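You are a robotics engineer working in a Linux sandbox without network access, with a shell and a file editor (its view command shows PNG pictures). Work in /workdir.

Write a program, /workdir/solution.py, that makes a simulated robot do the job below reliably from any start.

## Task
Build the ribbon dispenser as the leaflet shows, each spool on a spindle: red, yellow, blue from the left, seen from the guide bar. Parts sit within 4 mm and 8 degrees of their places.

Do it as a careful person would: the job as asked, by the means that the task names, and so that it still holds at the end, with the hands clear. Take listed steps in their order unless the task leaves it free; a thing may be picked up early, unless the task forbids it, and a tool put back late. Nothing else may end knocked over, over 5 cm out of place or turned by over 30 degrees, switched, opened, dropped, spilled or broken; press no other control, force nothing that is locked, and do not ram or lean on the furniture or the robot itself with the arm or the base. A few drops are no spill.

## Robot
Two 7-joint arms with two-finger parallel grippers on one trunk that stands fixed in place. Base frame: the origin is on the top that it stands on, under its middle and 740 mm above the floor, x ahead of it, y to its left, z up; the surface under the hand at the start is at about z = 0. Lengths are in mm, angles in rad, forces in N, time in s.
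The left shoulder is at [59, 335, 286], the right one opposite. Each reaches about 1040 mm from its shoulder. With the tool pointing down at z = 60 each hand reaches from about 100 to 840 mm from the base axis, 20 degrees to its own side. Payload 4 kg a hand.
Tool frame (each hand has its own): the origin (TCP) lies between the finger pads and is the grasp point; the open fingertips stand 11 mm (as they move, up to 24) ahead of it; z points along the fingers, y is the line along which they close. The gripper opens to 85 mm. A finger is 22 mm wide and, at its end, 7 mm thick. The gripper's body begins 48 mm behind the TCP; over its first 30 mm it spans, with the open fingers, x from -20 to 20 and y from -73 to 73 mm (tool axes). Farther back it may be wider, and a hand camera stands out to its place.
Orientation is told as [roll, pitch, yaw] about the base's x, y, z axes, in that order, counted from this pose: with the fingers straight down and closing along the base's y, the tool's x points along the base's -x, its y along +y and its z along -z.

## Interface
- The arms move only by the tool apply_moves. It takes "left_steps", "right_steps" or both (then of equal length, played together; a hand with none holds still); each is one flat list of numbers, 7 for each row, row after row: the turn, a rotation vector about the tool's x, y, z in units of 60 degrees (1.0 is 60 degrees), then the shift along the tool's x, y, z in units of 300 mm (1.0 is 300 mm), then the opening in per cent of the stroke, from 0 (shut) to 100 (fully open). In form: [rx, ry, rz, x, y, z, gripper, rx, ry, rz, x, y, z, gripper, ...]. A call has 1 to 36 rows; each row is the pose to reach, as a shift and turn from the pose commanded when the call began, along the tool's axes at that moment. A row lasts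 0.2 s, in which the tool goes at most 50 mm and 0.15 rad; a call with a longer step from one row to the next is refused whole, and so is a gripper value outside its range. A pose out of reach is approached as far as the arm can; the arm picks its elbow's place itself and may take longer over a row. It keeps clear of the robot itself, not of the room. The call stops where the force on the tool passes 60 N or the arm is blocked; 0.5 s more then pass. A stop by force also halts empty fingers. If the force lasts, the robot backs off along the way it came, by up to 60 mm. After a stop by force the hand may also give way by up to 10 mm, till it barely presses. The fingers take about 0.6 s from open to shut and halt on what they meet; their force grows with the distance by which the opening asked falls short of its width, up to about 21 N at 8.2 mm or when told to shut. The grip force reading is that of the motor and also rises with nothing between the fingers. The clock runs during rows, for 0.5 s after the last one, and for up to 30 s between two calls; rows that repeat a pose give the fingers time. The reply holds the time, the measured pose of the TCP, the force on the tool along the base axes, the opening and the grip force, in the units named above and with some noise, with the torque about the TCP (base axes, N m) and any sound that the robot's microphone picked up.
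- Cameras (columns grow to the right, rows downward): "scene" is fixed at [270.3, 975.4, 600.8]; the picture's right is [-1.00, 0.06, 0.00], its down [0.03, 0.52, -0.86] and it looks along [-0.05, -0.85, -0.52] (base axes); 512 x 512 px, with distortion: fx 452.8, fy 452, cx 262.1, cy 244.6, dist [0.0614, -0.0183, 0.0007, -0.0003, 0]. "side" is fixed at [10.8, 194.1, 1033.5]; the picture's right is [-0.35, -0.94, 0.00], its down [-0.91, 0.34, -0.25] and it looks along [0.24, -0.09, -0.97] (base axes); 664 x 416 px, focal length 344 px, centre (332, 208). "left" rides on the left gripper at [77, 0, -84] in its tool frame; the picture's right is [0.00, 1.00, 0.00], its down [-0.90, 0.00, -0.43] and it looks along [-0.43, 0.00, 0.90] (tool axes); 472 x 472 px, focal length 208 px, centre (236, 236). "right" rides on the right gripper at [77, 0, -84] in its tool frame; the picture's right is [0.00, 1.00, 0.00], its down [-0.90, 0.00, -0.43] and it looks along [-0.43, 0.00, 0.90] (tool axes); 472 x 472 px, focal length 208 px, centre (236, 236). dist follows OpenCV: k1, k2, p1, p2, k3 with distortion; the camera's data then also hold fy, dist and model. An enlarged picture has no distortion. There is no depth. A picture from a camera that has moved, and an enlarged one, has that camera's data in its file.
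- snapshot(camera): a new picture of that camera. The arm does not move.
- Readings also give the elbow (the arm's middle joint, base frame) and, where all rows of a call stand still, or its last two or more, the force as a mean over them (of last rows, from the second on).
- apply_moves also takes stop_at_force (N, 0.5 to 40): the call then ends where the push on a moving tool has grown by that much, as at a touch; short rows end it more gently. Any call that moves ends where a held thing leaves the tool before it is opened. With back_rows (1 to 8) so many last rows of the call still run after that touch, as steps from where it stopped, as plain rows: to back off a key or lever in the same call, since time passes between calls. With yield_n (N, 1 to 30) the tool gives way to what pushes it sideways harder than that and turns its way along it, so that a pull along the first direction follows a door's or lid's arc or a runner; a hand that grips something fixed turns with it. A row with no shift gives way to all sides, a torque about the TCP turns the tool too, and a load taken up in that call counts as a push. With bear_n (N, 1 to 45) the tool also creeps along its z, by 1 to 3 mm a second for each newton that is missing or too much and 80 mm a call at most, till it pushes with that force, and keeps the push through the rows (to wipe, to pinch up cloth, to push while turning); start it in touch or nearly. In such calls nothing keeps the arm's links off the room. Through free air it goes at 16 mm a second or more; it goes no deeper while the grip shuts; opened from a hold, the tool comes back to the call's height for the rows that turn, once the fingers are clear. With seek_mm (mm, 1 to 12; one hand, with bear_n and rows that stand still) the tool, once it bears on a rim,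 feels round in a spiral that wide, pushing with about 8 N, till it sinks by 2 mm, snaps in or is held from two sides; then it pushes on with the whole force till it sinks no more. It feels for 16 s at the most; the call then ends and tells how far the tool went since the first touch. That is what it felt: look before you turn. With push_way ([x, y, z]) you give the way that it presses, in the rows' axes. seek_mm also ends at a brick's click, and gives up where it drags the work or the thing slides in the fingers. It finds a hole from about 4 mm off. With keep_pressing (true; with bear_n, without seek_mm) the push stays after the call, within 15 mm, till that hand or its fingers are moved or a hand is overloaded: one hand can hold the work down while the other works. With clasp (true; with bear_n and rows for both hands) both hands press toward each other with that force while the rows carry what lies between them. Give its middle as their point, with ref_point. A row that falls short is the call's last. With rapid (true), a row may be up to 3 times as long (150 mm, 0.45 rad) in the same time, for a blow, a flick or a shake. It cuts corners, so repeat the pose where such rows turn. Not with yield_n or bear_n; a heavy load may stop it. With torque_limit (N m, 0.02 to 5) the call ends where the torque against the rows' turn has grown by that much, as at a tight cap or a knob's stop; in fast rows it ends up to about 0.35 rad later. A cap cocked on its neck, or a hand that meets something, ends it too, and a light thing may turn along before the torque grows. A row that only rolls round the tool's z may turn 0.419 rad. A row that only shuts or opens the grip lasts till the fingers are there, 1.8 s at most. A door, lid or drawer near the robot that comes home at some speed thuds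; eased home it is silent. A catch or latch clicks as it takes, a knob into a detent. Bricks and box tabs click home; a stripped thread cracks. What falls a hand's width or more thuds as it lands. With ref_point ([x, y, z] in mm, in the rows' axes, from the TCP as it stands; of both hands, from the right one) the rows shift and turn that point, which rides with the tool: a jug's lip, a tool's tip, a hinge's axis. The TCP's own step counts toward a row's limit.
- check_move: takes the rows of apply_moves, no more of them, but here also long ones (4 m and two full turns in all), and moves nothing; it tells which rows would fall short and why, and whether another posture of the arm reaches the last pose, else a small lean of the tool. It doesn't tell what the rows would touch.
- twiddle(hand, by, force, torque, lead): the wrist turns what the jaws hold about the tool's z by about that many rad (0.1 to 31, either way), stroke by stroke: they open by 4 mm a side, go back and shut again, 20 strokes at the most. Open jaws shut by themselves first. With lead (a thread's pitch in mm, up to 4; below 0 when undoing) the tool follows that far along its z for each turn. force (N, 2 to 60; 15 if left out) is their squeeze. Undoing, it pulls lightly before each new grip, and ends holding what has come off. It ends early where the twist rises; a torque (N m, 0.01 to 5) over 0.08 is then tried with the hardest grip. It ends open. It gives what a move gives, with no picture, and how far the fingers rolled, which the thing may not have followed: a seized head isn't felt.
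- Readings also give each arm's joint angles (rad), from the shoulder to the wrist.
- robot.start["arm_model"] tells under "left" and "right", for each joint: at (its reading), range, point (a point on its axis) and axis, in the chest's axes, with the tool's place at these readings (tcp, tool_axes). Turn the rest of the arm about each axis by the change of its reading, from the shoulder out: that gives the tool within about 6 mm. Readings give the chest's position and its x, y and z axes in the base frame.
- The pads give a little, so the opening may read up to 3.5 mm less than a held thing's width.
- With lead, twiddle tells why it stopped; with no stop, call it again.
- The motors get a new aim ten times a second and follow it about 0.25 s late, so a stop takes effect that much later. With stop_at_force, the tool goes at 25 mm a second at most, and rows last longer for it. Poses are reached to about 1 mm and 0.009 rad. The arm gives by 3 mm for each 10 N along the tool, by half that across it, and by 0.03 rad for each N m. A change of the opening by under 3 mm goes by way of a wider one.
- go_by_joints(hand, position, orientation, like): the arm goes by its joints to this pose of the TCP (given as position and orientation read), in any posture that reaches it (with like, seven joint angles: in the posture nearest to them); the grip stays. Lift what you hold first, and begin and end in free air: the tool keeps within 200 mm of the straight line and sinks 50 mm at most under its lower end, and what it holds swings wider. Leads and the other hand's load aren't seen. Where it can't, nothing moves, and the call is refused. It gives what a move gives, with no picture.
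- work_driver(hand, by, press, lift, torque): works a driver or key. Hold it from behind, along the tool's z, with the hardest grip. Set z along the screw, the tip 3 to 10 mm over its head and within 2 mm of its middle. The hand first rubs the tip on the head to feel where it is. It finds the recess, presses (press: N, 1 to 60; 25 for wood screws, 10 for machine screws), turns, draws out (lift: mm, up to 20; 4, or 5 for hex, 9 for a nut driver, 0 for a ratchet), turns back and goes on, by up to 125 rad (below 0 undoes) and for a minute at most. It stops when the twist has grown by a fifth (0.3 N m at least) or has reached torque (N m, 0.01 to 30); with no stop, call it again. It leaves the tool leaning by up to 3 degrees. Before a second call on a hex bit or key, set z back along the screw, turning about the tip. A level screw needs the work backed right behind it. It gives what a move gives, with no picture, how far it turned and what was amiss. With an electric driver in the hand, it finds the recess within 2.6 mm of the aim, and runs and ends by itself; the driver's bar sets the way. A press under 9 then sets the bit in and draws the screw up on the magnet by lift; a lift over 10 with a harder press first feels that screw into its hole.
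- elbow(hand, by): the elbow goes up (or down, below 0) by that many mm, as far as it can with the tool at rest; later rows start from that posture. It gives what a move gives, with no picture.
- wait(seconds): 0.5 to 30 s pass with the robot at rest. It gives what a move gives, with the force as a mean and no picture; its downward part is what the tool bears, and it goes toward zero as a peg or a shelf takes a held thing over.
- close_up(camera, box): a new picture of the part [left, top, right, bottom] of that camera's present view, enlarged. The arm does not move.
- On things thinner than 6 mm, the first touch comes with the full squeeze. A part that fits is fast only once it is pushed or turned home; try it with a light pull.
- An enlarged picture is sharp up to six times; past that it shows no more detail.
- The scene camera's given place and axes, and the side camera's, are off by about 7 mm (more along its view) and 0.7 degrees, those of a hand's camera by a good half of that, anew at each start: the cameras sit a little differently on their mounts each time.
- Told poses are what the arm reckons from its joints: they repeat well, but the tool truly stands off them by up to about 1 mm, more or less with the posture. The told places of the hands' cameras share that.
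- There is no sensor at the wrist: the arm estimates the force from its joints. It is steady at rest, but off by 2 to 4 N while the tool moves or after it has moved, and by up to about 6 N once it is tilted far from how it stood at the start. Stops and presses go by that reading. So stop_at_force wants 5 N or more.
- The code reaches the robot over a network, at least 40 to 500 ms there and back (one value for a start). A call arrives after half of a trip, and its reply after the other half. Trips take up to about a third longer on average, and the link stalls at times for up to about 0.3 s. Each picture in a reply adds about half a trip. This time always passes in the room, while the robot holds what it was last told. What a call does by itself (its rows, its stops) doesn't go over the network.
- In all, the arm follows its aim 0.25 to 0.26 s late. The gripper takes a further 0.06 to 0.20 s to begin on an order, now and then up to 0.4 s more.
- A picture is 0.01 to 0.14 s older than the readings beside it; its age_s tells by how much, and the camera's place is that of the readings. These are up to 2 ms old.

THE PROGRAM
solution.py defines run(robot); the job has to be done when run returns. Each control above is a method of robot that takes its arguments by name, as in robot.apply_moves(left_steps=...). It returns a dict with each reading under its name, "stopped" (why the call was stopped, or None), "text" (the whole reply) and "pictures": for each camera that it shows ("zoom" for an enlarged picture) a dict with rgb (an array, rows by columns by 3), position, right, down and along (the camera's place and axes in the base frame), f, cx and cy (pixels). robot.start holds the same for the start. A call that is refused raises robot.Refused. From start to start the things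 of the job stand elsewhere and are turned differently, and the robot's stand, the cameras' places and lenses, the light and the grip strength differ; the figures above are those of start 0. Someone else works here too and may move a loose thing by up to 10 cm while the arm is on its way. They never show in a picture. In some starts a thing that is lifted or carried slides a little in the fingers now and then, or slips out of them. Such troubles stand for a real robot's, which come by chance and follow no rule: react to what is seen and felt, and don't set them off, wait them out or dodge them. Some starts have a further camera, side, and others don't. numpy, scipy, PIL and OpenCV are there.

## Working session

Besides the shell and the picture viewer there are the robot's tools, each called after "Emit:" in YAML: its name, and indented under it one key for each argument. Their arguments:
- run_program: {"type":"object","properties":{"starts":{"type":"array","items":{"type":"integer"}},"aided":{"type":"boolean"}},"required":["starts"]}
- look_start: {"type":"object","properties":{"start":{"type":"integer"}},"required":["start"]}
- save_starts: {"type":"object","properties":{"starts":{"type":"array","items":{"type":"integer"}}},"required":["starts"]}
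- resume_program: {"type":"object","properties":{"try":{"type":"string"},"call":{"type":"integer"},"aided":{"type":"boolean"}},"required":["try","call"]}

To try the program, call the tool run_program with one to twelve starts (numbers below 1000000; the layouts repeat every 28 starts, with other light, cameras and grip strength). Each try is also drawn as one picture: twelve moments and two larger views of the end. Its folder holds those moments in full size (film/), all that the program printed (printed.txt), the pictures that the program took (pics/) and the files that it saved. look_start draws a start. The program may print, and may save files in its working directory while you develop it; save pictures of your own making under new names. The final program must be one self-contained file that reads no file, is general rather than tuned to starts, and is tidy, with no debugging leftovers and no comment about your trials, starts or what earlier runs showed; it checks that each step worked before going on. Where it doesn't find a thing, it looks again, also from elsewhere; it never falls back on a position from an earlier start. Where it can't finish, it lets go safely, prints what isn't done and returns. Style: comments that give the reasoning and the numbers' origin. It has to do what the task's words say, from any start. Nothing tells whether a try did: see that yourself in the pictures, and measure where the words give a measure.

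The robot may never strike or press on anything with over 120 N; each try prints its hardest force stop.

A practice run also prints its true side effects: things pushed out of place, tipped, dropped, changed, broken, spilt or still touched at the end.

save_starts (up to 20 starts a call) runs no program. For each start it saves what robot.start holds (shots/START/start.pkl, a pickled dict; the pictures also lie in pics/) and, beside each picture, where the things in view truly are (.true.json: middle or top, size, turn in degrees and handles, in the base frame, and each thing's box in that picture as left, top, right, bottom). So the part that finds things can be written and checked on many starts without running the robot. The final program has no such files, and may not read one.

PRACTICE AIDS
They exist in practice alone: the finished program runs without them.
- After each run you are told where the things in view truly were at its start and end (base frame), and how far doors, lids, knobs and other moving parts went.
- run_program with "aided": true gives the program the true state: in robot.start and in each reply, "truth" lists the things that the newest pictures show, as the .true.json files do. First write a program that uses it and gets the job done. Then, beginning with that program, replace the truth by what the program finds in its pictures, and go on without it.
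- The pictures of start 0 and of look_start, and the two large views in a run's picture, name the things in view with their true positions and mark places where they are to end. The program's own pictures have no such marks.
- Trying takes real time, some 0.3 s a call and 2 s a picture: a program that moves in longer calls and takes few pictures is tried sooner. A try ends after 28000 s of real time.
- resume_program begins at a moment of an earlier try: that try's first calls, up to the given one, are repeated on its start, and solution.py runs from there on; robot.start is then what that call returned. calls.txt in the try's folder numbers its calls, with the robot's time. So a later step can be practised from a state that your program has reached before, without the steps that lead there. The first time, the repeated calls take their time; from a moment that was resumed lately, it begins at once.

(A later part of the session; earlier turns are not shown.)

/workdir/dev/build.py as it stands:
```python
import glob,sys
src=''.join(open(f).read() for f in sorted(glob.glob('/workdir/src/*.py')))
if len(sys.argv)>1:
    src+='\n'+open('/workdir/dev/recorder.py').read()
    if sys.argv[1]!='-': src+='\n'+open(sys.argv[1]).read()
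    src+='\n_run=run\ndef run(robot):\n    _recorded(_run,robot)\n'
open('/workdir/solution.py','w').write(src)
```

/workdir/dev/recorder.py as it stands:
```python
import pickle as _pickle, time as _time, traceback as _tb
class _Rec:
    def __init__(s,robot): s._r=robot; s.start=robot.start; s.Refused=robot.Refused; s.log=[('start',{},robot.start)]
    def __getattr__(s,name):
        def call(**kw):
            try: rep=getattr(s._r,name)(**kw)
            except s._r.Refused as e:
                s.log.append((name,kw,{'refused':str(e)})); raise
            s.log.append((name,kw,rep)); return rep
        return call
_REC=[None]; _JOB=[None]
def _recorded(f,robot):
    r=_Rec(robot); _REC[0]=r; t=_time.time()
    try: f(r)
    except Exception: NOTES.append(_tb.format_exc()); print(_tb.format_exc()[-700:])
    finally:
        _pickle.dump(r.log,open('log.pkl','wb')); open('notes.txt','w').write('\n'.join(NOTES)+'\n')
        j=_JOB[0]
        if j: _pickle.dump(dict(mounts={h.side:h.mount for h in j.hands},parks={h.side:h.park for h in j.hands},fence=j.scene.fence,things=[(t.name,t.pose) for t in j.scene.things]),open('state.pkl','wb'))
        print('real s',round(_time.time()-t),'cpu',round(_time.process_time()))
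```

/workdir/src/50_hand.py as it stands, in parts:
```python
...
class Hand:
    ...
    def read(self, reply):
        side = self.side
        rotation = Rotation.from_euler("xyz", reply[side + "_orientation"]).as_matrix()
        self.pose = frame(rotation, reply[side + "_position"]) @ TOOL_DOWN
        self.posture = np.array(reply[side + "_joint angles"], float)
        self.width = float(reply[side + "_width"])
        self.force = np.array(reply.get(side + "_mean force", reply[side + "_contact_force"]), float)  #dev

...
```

View /tmp/v.png

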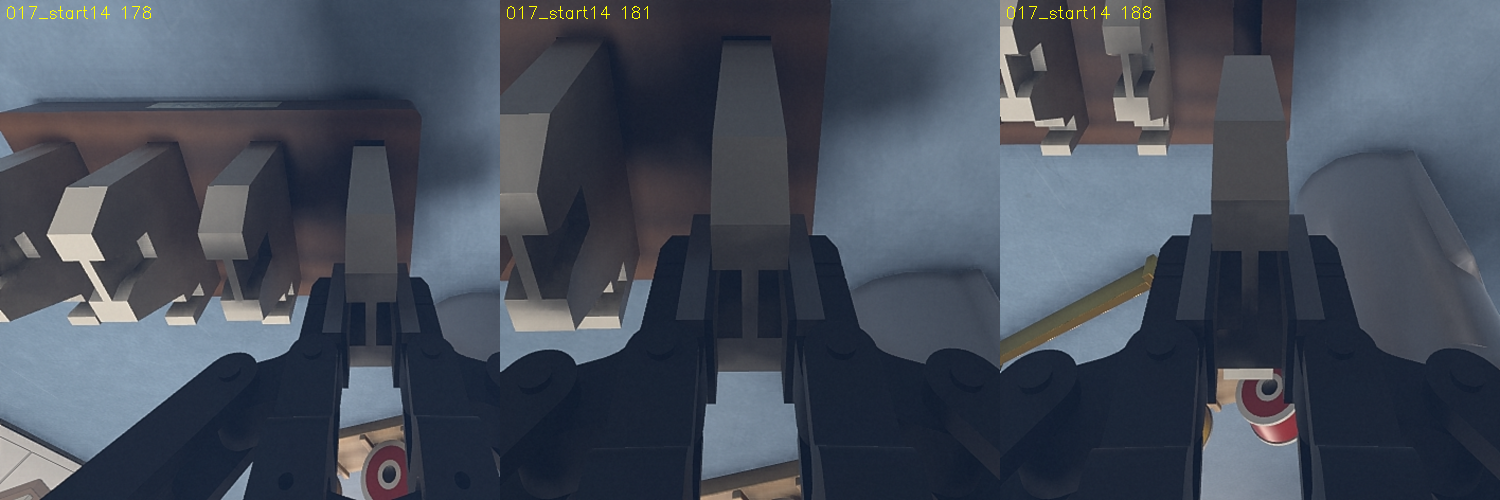

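```bash
cd /workdir; python3 - <<'EOF'
s=open('dev/recorder.py').read()
s=s.replace("        def call(**kw):\n","        def call(**kw):\n            if len(s.log)>_MOST[0]: raise RuntimeError('dev call limit')\n").replace("_REC=[None];","_MOST=[900]; _REC=[None];")
open('dev/recorder.py','w').write(s)
EOF
echo "_MOST[0]=1300" >> dev/chaos.py; python3 dev/build.py -; python3 -c "import solution"
```

```text
(no output)
```

Emit:
run_program:
  starts: [30,48,32,8,9,10,15,16,18]

```text
start 30: the program ran to its end; ended at 730 s after 398 calls; force stops 0; side effects: none; picture: runs/018_start30/film.png
truly, at the start (base frame, mm): dispenser base middle [191.0, -174.0, 11.0], turned 17.0 degrees; dispenser cheek middle [350.0, -380.0, 37.0], turned -46.0 degrees; dispenser cheek middle [399.0, -399.0, 37.0], turned 147.0 degrees; dispenser cheek middle [568.0, -338.0, 37.0], turned -69.0 degrees; dispenser cheek middle [516.0, -448.0, 37.0], turned -27.0 degrees; spool spindle middle [474.0, -230.0, 20.0], turned -169.0 degrees; red ribbon spool middle [96.0, -48.0, 38.0], turned -131.0 degrees; spool spindle middle [517.0, -222.0, 20.0], turned 12.0 degrees; yellow ribbon spool middle [154.0, 18.0, 38.0], turned -131.0 degrees; spool spindle middle [563.0, -213.0, 20.0], turned -168.0 degrees; blue ribbon spool middle [38.0, -114.0, 38.0], turned -131.0 degrees; guide bar middle [435.0, -164.0, 10.0], turned 46.0 degrees; leaflet middle [558.0, 58.0, 133.0], turned -43.0 degrees; spindle rest middle [518.0, -222.0, 10.0], turned -79.0 degrees; spool rest middle [95.0, -50.0, 8.0], turned -41.0 degrees
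truly, at the end (base frame, mm): dispenser base middle [191.0, -174.0, 11.0], turned 17.0 degrees; dispenser cheek middle [122.0, -196.0, 47.0], turned 17.0 degrees; dispenser cheek middle [260.0, -154.0, 47.0], turned 17.0 degrees; dispenser cheek middle [168.0, -182.0, 47.0], turned 17.0 degrees; dispenser cheek middle [214.0, -168.0, 47.0], turned 17.0 degrees; spool spindle middle [141.0, -177.0, 68.0], turned 106.0 degrees; red ribbon spool middle [141.0, -177.0, 67.0], turned 106.0 degrees; spool spindle middle [187.0, -163.0, 68.0], turned -73.0 degrees; yellow ribbon spool middle [188.0, -163.0, 67.0], turned -73.0 degrees; spool spindle middle [233.0, -149.0, 68.0], turned -74.0 degrees; blue ribbon spool middle [233.0, -149.0, 67.0], turned -74.0 degrees; guide bar middle [200.0, -204.0, 52.0], turned -163.0 degrees; spool rest middle [95.0, -49.0, 8.0], turned -41.0 degrees; spindle rest middle [518.0, -222.0, 10.0], turned -79.0 degrees; leaflet middle [558.0, 58.0, 133.0], turned -43.0 degrees
The dispenser is built.
real s 920 cpu 108

start 48: the program ran to its end; ended at 668 s after 364 calls; force stops 0; side effects: none; picture: runs/018_start48/film.png
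truly, at the start (base frame, mm): dispenser base middle [104.0, 146.0, 11.0], turned 89.0 degrees; dispenser cheek middle [288.0, 100.0, 37.0], turned -67.0 degrees; dispenser cheek middle [113.0, -47.0, 37.0], turned 97.0 degrees; dispenser cheek middle [306.0, -77.0, 37.0], turned -108.0 degrees; dispenser cheek middle [160.0, -147.0, 37.0], turned -121.0 degrees; spool spindle middle [298.0, -2.0, 20.0], turned -154.0 degrees; red ribbon spool middle [270.0, 453.0, 38.0], turned 147.0 degrees; spool spindle middle [337.0, 17.0, 20.0], turned 28.0 degrees; yellow ribbon spool middle [344.0, 406.0, 38.0], turned 147.0 degrees; spool spindle middle [378.0, 38.0, 20.0], turned -153.0 degrees; blue ribbon spool middle [195.0, 501.0, 38.0], turned 147.0 degrees; guide bar middle [311.0, 248.0, 10.0], turned -140.0 degrees; spindle rest middle [337.0, 17.0, 10.0], turned -64.0 degrees; leaflet middle [574.0, 204.0, 133.0], turned -93.0 degrees; spool rest middle [268.0, 454.0, 8.0], turned -123.0 degrees; ribbon carton middle [610.0, 650.0, 40.0], turned -87.0 degrees
truly, at the end (base frame, mm): dispenser base middle [104.0, 146.0, 11.0], turned 89.0 degrees; dispenser cheek middle [106.0, 218.0, 47.0], turned -91.0 degrees; dispenser cheek middle [105.0, 170.0, 47.0], turned -91.0 degrees; dispenser cheek middle [104.0, 122.0, 47.0], turned -91.0 degrees; dispenser cheek middle [102.0, 74.0, 47.0], turned -91.0 degrees; spool spindle middle [117.0, 194.0, 68.0], turned 179.0 degrees; red ribbon spool middle [117.0, 194.0, 67.0], turned 179.0 degrees; spool spindle middle [117.0, 146.0, 68.0], turned 179.0 degrees; yellow ribbon spool middle [117.0, 147.0, 67.0], turned 179.0 degrees; spool spindle middle [116.0, 97.0, 68.0], turned -2.0 degrees; blue ribbon spool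 middle [116.0, 98.0, 67.0], turned -2.0 degrees; guide bar middle [73.0, 146.0, 52.0], turned -91.0 degrees; spindle rest middle [339.0, 18.0, 10.0], turned -64.0 degrees; spool rest middle [268.0, 454.0, 8.0], turned -123.0 degrees
Trouble: the spindle does not go into the red spool.
The dispenser is built.
real s 895 cpu 103

start 32: the program ran to its end; ended at 840 s after 398 calls; force stops 0; side effects: none; picture: runs/018_start32/film.png
truly, at the start (base frame, mm): dispenser base middle [237.0, 245.0, 11.0], turned -173.0 degrees; dispenser cheek middle [214.0, -36.0, 37.0], turned -101.0 degrees; dispenser cheek middle [146.0, -92.0, 37.0], turned 114.0 degrees; dispenser cheek middle [281.0, -133.0, 37.0], turned -75.0 degrees; dispenser cheek middle [122.0, -217.0, 37.0], turned -83.0 degrees; spool spindle middle [238.0, 17.0, 20.0], turned -169.0 degrees; red ribbon spool middle [250.0, 395.0, 38.0], turned 167.0 degrees; spool spindle middle [281.0, 26.0, 20.0], turned 12.0 degrees; yellow ribbon spool middle [335.0, 376.0, 38.0], turned 167.0 degrees; spool spindle middle [326.0, 35.0, 20.0], turned -168.0 degrees; blue ribbon spool middle [164.0, 415.0, 38.0], turned 167.0 degrees; guide bar middle [392.0, 97.0, 10.0], turned -101.0 degrees; ribbon carton middle [660.0, 600.0, 40.0], turned -87.0 degrees; leaflet middle [557.0, 234.0, 133.0], turned -91.0 degrees; spindle rest middle [281.0, 26.0, 10.0], turned -79.0 degrees; spool rest middle [247.0, 396.0, 8.0], turned -103.0 degrees
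truly, at the end (base frame, mm): dispenser base middle [237.0, 246.0, 11.0], turned -172.0 degrees; dispenser cheek middle [261.0, 249.0, 47.0], turned -172.0 degrees; dispenser cheek middle [213.0, 242.0, 47.0], turned -172.0 degrees; dispenser cheek middle [165.0, 236.0, 47.0], turned -172.0 degrees; dispenser cheek middle [308.0, 256.0, 47.0], turned -172.0 degrees; spool spindle middle [285.0, 241.0, 68.0], turned 98.0 degrees; red ribbon spool middle [284.0, 241.0, 67.0], turned -82.0 degrees; spool spindle middle [239.0, 234.0, 68.0], turned 98.0 degrees; yellow ribbon spool middle [238.0, 234.0, 67.0], turned -82.0 degrees; spool spindle middle [191.0, 227.0, 68.0], turned -82.0 degrees; blue ribbon spool middle [191.0, 227.0, 67.0], turned 98.0 degrees; guide bar middle [232.0, 276.0, 52.0], turned -172.0 degrees; spool rest middle [248.0, 396.0, 8.0], turned -103.0 degrees; spindle rest middle [282.0, 26.0, 10.0], turned -79.0 degrees; leaflet middle [557.0, 234.0, 133.0], turned -91.0 degrees
Trouble: the spindle has slid in the fingers.
Trouble: the yellow spool has slid in the fingers.
Trouble: the spindle has shifted in the yellow spool.
The dispenser is built.
real s 1016 cpu 79

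start 8: the program ran to its end; ended at 686 s after 300 calls; force stops 0; side effects: none; picture: runs/018_start8/film.png
truly, at the start (base frame, mm): dispenser base middle [333.0, 64.0, 11.0], turned 111.0 degrees; dispenser cheek middle [189.0, 135.0, 37.0], turned 163.0 degrees; dispenser cheek middle [104.0, 150.0, 37.0], turned 21.0 degrees; dispenser cheek middle [193.0, 28.0, 37.0], turned -143.0 degrees; dispenser cheek middle [34.0, 179.0, 37.0], turned 161.0 degrees; spool spindle middle [171.0, -95.0, 20.0], turned 70.0 degrees; red ribbon spool middle [607.0, 32.0, 38.0], turned 120.0 degrees; spool spindle middle [156.0, -136.0, 20.0], turned -109.0 degrees; yellow ribbon spool middle [651.0, -44.0, 38.0], turned 120.0 degrees; spool spindle middle [140.0, -180.0, 20.0], turned 71.0 degrees; blue ribbon spool middle [564.0, 109.0, 38.0], turned 120.0 degrees; guide bar middle [325.0, -134.0, 10.0], turned 166.0 degrees; leaflet middle [460.0, -316.0, 133.0], turned 175.0 degrees; spool rest middle [606.0, 34.0, 8.0], turned -150.0 degrees; spindle rest middle [156.0, -137.0, 10.0], turned 160.0 degrees
truly, at the end (base frame, mm): dispenser base middle [333.0, 64.0, 11.0], turned 111.0 degrees; dispenser cheek middle [342.0, 42.0, 47.0], turned 111.0 degrees; dispenser cheek middle [325.0, 86.0, 47.0], turned 111.0 degrees; dispenser cheek middle [358.0, -3.0, 47.0], turned 111.0 degrees; dispenser cheek middle [308.0, 131.0, 47.0], turned 111.0 degrees; spool spindle middle [339.0, 14.0, 68.0], turned 20.0 degrees; red ribbon spool middle [339.0, 14.0, 67.0], turned -159.0 degrees; spool spindle middle [322.0, 60.0, 68.0], turned 21.0 degrees; yellow ribbon spool middle [322.0, 59.0, 67.0], turned 21.0 degrees; spool spindle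 middle [-102.0, 202.0, 6.0], turned 122.0 degrees; blue ribbon spool middle [564.0, 108.0, 38.0], turned 120.0 degrees; guide bar middle [325.0, -134.0, 10.0], turned 166.0 degrees; spindle rest middle [155.0, -138.0, 10.0], turned 160.0 degrees; spool rest middle [606.0, 34.0, 8.0], turned -150.0 degrees; leaflet middle [460.0, -316.0, 133.0], turned 175.0 degrees
Trouble: the red spool has slid in the fingers.
Trouble: drawing back: the spindle has left the fingers.
ile "solution.py", line 2376, in act
    self.fetch()
    ~~~~~~~~~~^^
  File "solution.py", line 2284, in fetch
    for plan in itertools.islice(holds(self.scene, self.hands, part, part.pose, TAKE), 4):
                ~~~~~~~~~~~~~~~~^^^^^^^^^^^^^^^^^^^^^^^^^^^^^^^^^^^^^^^^^^^^^^^^^^^^^^^^^
  File "solution.py", line 1524, in holds
    for cost, _, hand, grasp in choices(hands, part, pose, how != TAKE):
                                ~~~~~~~^^^^^^^^^^^^^^^^^^^^^^^^^^^^^^^^
  File "solution.py", line 1517, in choices
    cost += 0 if grasp.plain else 3 + 4 * grasp.level
                                      ~~^~~~~~~~~~~~~
TypeError: unsupported operand type(s) for *: 'int' and 'NoneType'

real s 745 cpu 66

start 9: the program ran to its end; ended at 997 s after 531 calls; force stops 0; side effects: none; picture: runs/018_start9/film.png
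truly, at the start (base frame, mm): dispenser base middle [231.0, 242.0, 11.0], turned 42.0 degrees; dispenser cheek middle [198.0, 6.0, 37.0], turned -79.0 degrees; dispenser cheek middle [306.0, 17.0, 37.0], turned 73.0 degrees; dispenser cheek middle [281.0, -98.0, 37.0], turned -91.0 degrees; dispenser cheek middle [165.0, -93.0, 37.0], turned -106.0 degrees; spool spindle middle [327.0, -44.0, 20.0], turned -175.0 degrees; red ribbon spool middle [289.0, 406.0, 38.0], turned -180.0 degrees; spool spindle middle [370.0, -40.0, 20.0], turned 7.0 degrees; yellow ribbon spool middle [377.0, 406.0, 38.0], turned -180.0 degrees; spool spindle middle [416.0, -35.0, 20.0], turned -173.0 degrees; blue ribbon spool middle [201.0, 405.0, 38.0], turned -180.0 degrees; guide bar middle [430.0, 123.0, 10.0], turned 94.0 degrees; spindle rest middle [371.0, -40.0, 10.0], turned -84.0 degrees; leaflet middle [577.0, 265.0, 133.0], turned -88.0 degrees; spool rest middle [287.0, 406.0, 8.0], turned -90.0 degrees; ribbon carton middle [610.0, 650.0, 40.0], turned -87.0 degrees
truly, at the end (base frame, mm): dispenser base middle [231.0, 242.0, 11.0], turned 42.0 degrees; dispenser cheek middle [248.0, 258.0, 47.0], turned -138.0 degrees; dispenser cheek middle [284.0, 291.0, 47.0], turned -138.0 degrees; dispenser cheek middle [213.0, 226.0, 47.0], turned -138.0 degrees; dispenser cheek middle [177.0, 194.0, 47.0], turned -138.0 degrees; spool spindle middle [274.0, 265.0, 68.0], turned 132.0 degrees; red ribbon spool middle [273.0, 265.0, 67.0], turned 132.0 degrees; spool spindle middle [238.0, 234.0, 68.0], turned 132.0 degrees; yellow ribbon spool middle [238.0, 234.0, 67.0], turned 132.0 degrees; spool spindle middle [203.0, 202.0, 68.0], turned -48.0 degrees; blue ribbon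 spool middle [202.0, 201.0, 67.0], turned -48.0 degrees; guide bar middle [205.0, 262.0, 59.0], turned -138.0 degrees; spool rest middle [287.0, 406.0, 8.0], turned -90.0 degrees; leaflet middle [577.0, 265.0, 133.0], turned -88.0 degrees; spindle rest middle [371.0, -40.0, 10.0], turned -85.0 degrees
Trouble: the spindle has slid in the fingers.
Trouble: the spindle has slid in the fingers.
Trouble: the spindle has slid in the fingers.
Trouble: the spindle has slid in the fingers.
Trouble: the spindle has slid in the fingers.
Trouble: the spindle has slid in the fingers.
Trouble: the spindle has slid in the fingers.
Trouble: the spindle has slid in the fingers.
Trouble: the spindle has slid in the fingers.
Trouble: the spindle has slid in the fingers.
Trouble: the bar has slid in the fingers.
The dispenser is built.
real s 1165 cpu 76

start 10: the program ran to its end; ended at 355 s after 133 calls; force stops 0; side effects: none; picture: runs/018_start10/film.png
truly, at the start (base frame, mm): dispenser base middle [184.0, 169.0, 11.0], turned -10.0 degrees; dispenser cheek middle [180.0, 30.0, 37.0], turned -51.0 degrees; dispenser cheek middle [142.0, -50.0, 37.0], turned 86.0 degrees; dispenser cheek middle [212.0, -98.0, 37.0], turned -108.0 degrees; dispenser cheek middle [101.0, -125.0, 37.0], turned -64.0 degrees; spool spindle middle [290.0, -30.0, 20.0], turned -161.0 degrees; red ribbon spool middle [222.0, 482.0, 38.0], turned -160.0 degrees; spool spindle middle [331.0, -16.0, 20.0], turned 21.0 degrees; yellow ribbon spool middle [304.0, 512.0, 38.0], turned -160.0 degrees; spool spindle middle [374.0, 0.0, 20.0], turned -160.0 degrees; blue ribbon spool middle [139.0, 451.0, 38.0], turned -160.0 degrees; guide bar middle [358.0, 131.0, 10.0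], turned 100.0 degrees; leaflet middle [535.0, 292.0, 133.0], turned -94.0 degrees; spool rest middle [220.0, 481.0, 8.0], turned -70.0 degrees; spindle rest middle [331.0, -15.0, 10.0], turned -71.0 degrees; ribbon carton middle [610.0, 650.0, 40.0], turned -87.0 degrees
truly, at the end (base frame, mm): dispenser base middle [184.0, 169.0, 11.0], turned -10.0 degrees; dispenser cheek middle [255.0, 157.0, 47.0], turned 170.0 degrees; dispenser cheek middle [207.0, 165.0, 47.0], turned 170.0 degrees; dispenser cheek middle [160.0, 173.0, 47.0], turned 170.0 degrees; dispenser cheek middle [2.0, -106.0, 7.0], turned 12.0 degrees; spool spindle middle [290.0, -30.0, 20.0], turned -161.0 degrees; red ribbon spool middle [222.0, 482.0, 38.0], turned -160.0 degrees; spool spindle middle [331.0, -16.0, 20.0], turned 21.0 degrees; yellow ribbon spool middle [304.0, 512.0, 38.0], turned -160.0 degrees; spool spindle middle [374.0, 0.0, 20.0], turned -160.0 degrees; blue ribbon spool middle [139.0, 451.0, 38.0], turned -160.0 degrees; guide bar middle [358.0, 131.0, 10.0], turned 100.0 degrees; spindle rest middle [331.0, -15.0, 10.0], turned -71.0 degrees; leaflet middle [535.0, 292.0, 133.0], turned -94.0 degrees; spool rest middle [220.0, 481.0, 8.0], turned -70.0 degrees
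Trouble: drawing back: the cheek has left the fingers.
Not finished, as no hand can bring the cheek to its place; not in place: 1 of the cheeks, the red spool, the yellow spool, the blue spool, the bar.
real s 492 cpu 68

start 15: the program ran to its end; ended at 881 s after 412 calls; force stops 0; side effects: none; picture: runs/018_start15/film.png
truly, at the start (base frame, mm): dispenser base middle [303.0, 215.0, 11.0], turned -43.0 degrees; dispenser cheek middle [95.0, 165.0, 37.0], turned -161.0 degrees; dispenser cheek middle [69.0, 77.0, 37.0], turned 35.0 degrees; dispenser cheek middle [156.0, 51.0, 37.0], turned -145.0 degrees; dispenser cheek middle [172.0, -64.0, 37.0], turned -153.0 degrees; spool spindle middle [246.0, 14.0, 20.0], turned 107.0 degrees; red ribbon spool middle [498.0, 382.0, 38.0], turned 152.0 degrees; spool spindle middle [259.0, -28.0, 20.0], turned -71.0 degrees; yellow ribbon spool middle [576.0, 340.0, 38.0], turned 152.0 degrees; spool spindle middle [273.0, -72.0, 20.0], turned 109.0 degrees; blue ribbon spool middle [421.0, 423.0, 38.0], turned 152.0 degrees; guide bar middle [521.0, 181.0, 10.0], turned 41.0 degrees; leaflet middle [535.0, -75.0, 133.0], turned -131.0 degrees; spindle rest middle [260.0, -28.0, 10.0], turned -162.0 degrees; spool rest middle [496.0, 383.0, 8.0], turned -118.0 degrees
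truly, at the end (base frame, mm): dispenser base middle [303.0, 215.0, 11.0], turned -43.0 degrees; dispenser cheek middle [250.0, 264.0, 47.0], turned -43.0 degrees; dispenser cheek middle [286.0, 231.0, 47.0], turned -43.0 degrees; dispenser cheek middle [356.0, 166.0, 47.0], turned -43.0 degrees; dispenser cheek middle [321.0, 199.0, 47.0], turned -43.0 degrees; spool spindle middle [311.0, 224.0, 68.0], turned 47.0 degrees; red ribbon spool middle [276.0, 256.0, 67.0], turned -132.0 degrees; spool spindle middle [276.0, 256.0, 68.0], turned -132.0 degrees; yellow ribbon spool middle [311.0, 224.0, 67.0], turned 47.0 degrees; spool spindle middle [346.0, 191.0, 68.0], turned 46.0 degrees; blue ribbon spool middle [345.0, 191.0, 67.0], turned 46.0 degrees; guide bar middle [282.0, 192.0, 52.0], turned 137.0 degrees; spindle rest middle [259.0, -28.0, 10.0], turned -162.0 degrees; spool rest middle [497.0, 383.0, 8.0], turned -118.0 degrees; leaflet middle [535.0, -75.0, 133.0], turned -131.0 degrees
Trouble: the spindle has slid in the fingers.
The dispenser is built.
real s 932 cpu 75

start 16: the program ran to its end; ended at 675 s after 355 calls; force stops 0; side effects: none; picture: runs/018_start16/film.png
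truly, at the start (base frame, mm): dispenser base middle [276.0, -269.0, 11.0], turned -52.0 degrees; dispenser cheek middle [440.0, -322.0, 37.0], turned -63.0 degrees; dispenser cheek middle [421.0, -436.0, 37.0], turned 128.0 degrees; dispenser cheek middle [465.0, -476.0, 37.0], turned -46.0 degrees; dispenser cheek middle [601.0, -415.0, 37.0], turned -68.0 degrees; spool spindle middle [518.0, -333.0, 20.0], turned -142.0 degrees; red ribbon spool middle [134.0, -61.0, 38.0], turned -153.0 degrees; spool spindle middle [553.0, -306.0, 20.0], turned 39.0 degrees; yellow ribbon spool middle [212.0, -20.0, 38.0], turned -153.0 degrees; spool spindle middle [589.0, -277.0, 20.0], turned -141.0 degrees; blue ribbon spool middle [56.0, -101.0, 38.0], turned -153.0 degrees; guide bar middle [362.0, -145.0, 10.0], turned 136.0 degrees; leaflet middle [484.0, 106.0, 133.0], turned -39.0 degrees; spindle rest middle [553.0, -305.0, 10.0], turned -52.0 degrees; spool rest middle [132.0, -62.0, 8.0], turned -63.0 degrees
truly, at the end (base frame, mm): dispenser base middle [276.0, -269.0, 11.0], turned -52.0 degrees; dispenser cheek middle [320.0, -327.0, 47.0], turned -52.0 degrees; dispenser cheek middle [232.0, -212.0, 47.0], turned -52.0 degrees; dispenser cheek middle [261.0, -250.0, 47.0], turned -52.0 degrees; dispenser cheek middle [291.0, -288.0, 47.0], turned -53.0 degrees; spool spindle middle [256.0, -224.0, 68.0], turned 38.0 degrees; red ribbon spool middle [257.0, -225.0, 67.0], turned 38.0 degrees; spool spindle middle [286.0, -262.0, 68.0], turned -142.0 degrees; yellow ribbon spool middle [286.0, -261.0, 67.0], turned -143.0 degrees; spool spindle middle [314.0, -300.0, 68.0], turned -143.0 degrees; blue ribbon spool middle [314.0, -300.0, 67.0], turned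 -143.0 degrees; guide bar middle [251.0, -288.0, 52.0], turned 127.0 degrees; spool rest middle [132.0, -62.0, 8.0], turned -63.0 degrees; spindle rest middle [553.0, -305.0, 10.0], turned -52.0 degrees; leaflet middle [484.0, 106.0, 133.0], turned -39.0 degrees
Trouble: the cheek has slid in the fingers.
Trouble: the red spool has slid in the fingers.
Trouble: the red spool is not where it should be.
The dispenser is built.
real s 810 cpu 69

start 18: the program ran to its end; ended at 834 s after 418 calls; force stops 0; side effects: none; picture: runs/018_start18/film.png
truly, at the start (base frame, mm): dispenser base middle [276.0, 38.0, 11.0], turned 25.0 degrees; dispenser cheek middle [168.0, -143.0, 37.0], turned -105.0 degrees; dispenser cheek middle [144.0, -195.0, 37.0], turned 76.0 degrees; dispenser cheek middle [380.0, -211.0, 37.0], turned -123.0 degrees; dispenser cheek middle [235.0, -331.0, 37.0], turned -108.0 degrees; spool spindle middle [360.0, -125.0, 20.0], turned 170.0 degrees; red ribbon spool middle [266.0, 212.0, 38.0], turned -173.0 degrees; spool spindle middle [403.0, -133.0, 20.0], turned -9.0 degrees; yellow ribbon spool middle [354.0, 222.0, 38.0], turned -173.0 degrees; spool spindle middle [449.0, -140.0, 20.0], turned 171.0 degrees; blue ribbon spool middle [179.0, 201.0, 38.0], turned -173.0 degrees; guide bar middle [418.0, 89.0, 10.0], turned 94.0 degrees; spindle rest middle [404.0, -133.0, 10.0], turned -100.0 degrees; leaflet middle [591.0, 53.0, 133.0], turned -91.0 degrees; spool rest middle [264.0, 212.0, 8.0], turned -83.0 degrees; bow carton middle [660.0, -380.0, 55.0], turned -98.0 degrees
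truly, at the end (base frame, mm): dispenser base middle [276.0, 38.0, 11.0], turned 25.0 degrees; dispenser cheek middle [298.0, 48.0, 47.0], turned -155.0 degrees; dispenser cheek middle [254.0, 27.0, 47.0], turned -155.0 degrees; dispenser cheek middle [342.0, 68.0, 47.0], turned -155.0 degrees; dispenser cheek middle [211.0, 7.0, 47.0], turned -155.0 degrees; spool spindle middle [237.0, 6.0, 68.0], turned 114.0 degrees; red ribbon spool middle [324.0, 46.0, 67.0], turned -65.0 degrees; spool spindle middle [281.0, 27.0, 68.0], turned -65.0 degrees; yellow ribbon spool middle [281.0, 27.0, 67.0], turned -65.0 degrees; spool spindle middle [325.0, 46.0, 68.0], turned 115.0 degrees; blue ribbon spool middle [237.0, 6.0, 67.0], turned 115.0 degrees; guide bar middle [268.0, 63.0, 65.0], turned 21.0 degrees; spool rest middle [264.0, 212.0, 8.0], turned -83.0 degrees; spindle rest middle [404.0, -133.0, 10.0], turned -100.0 degrees; leaflet middle [591.0, 53.0, 133.0], turned -91.0 degrees
Trouble: the cheek has slid in the fingers.
Trouble: the left arm on its way: the cheek has left the fingers.
Trouble: drawing back: the bar has left the fingers.
Trouble: drawing back: the bar has left the fingers.
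Trouble: the right arm on its way: the bar has left the fingers.
Not finished, as no hand can bring the bar to its place; not in place: the bar.
real s 938 cpu 89
```

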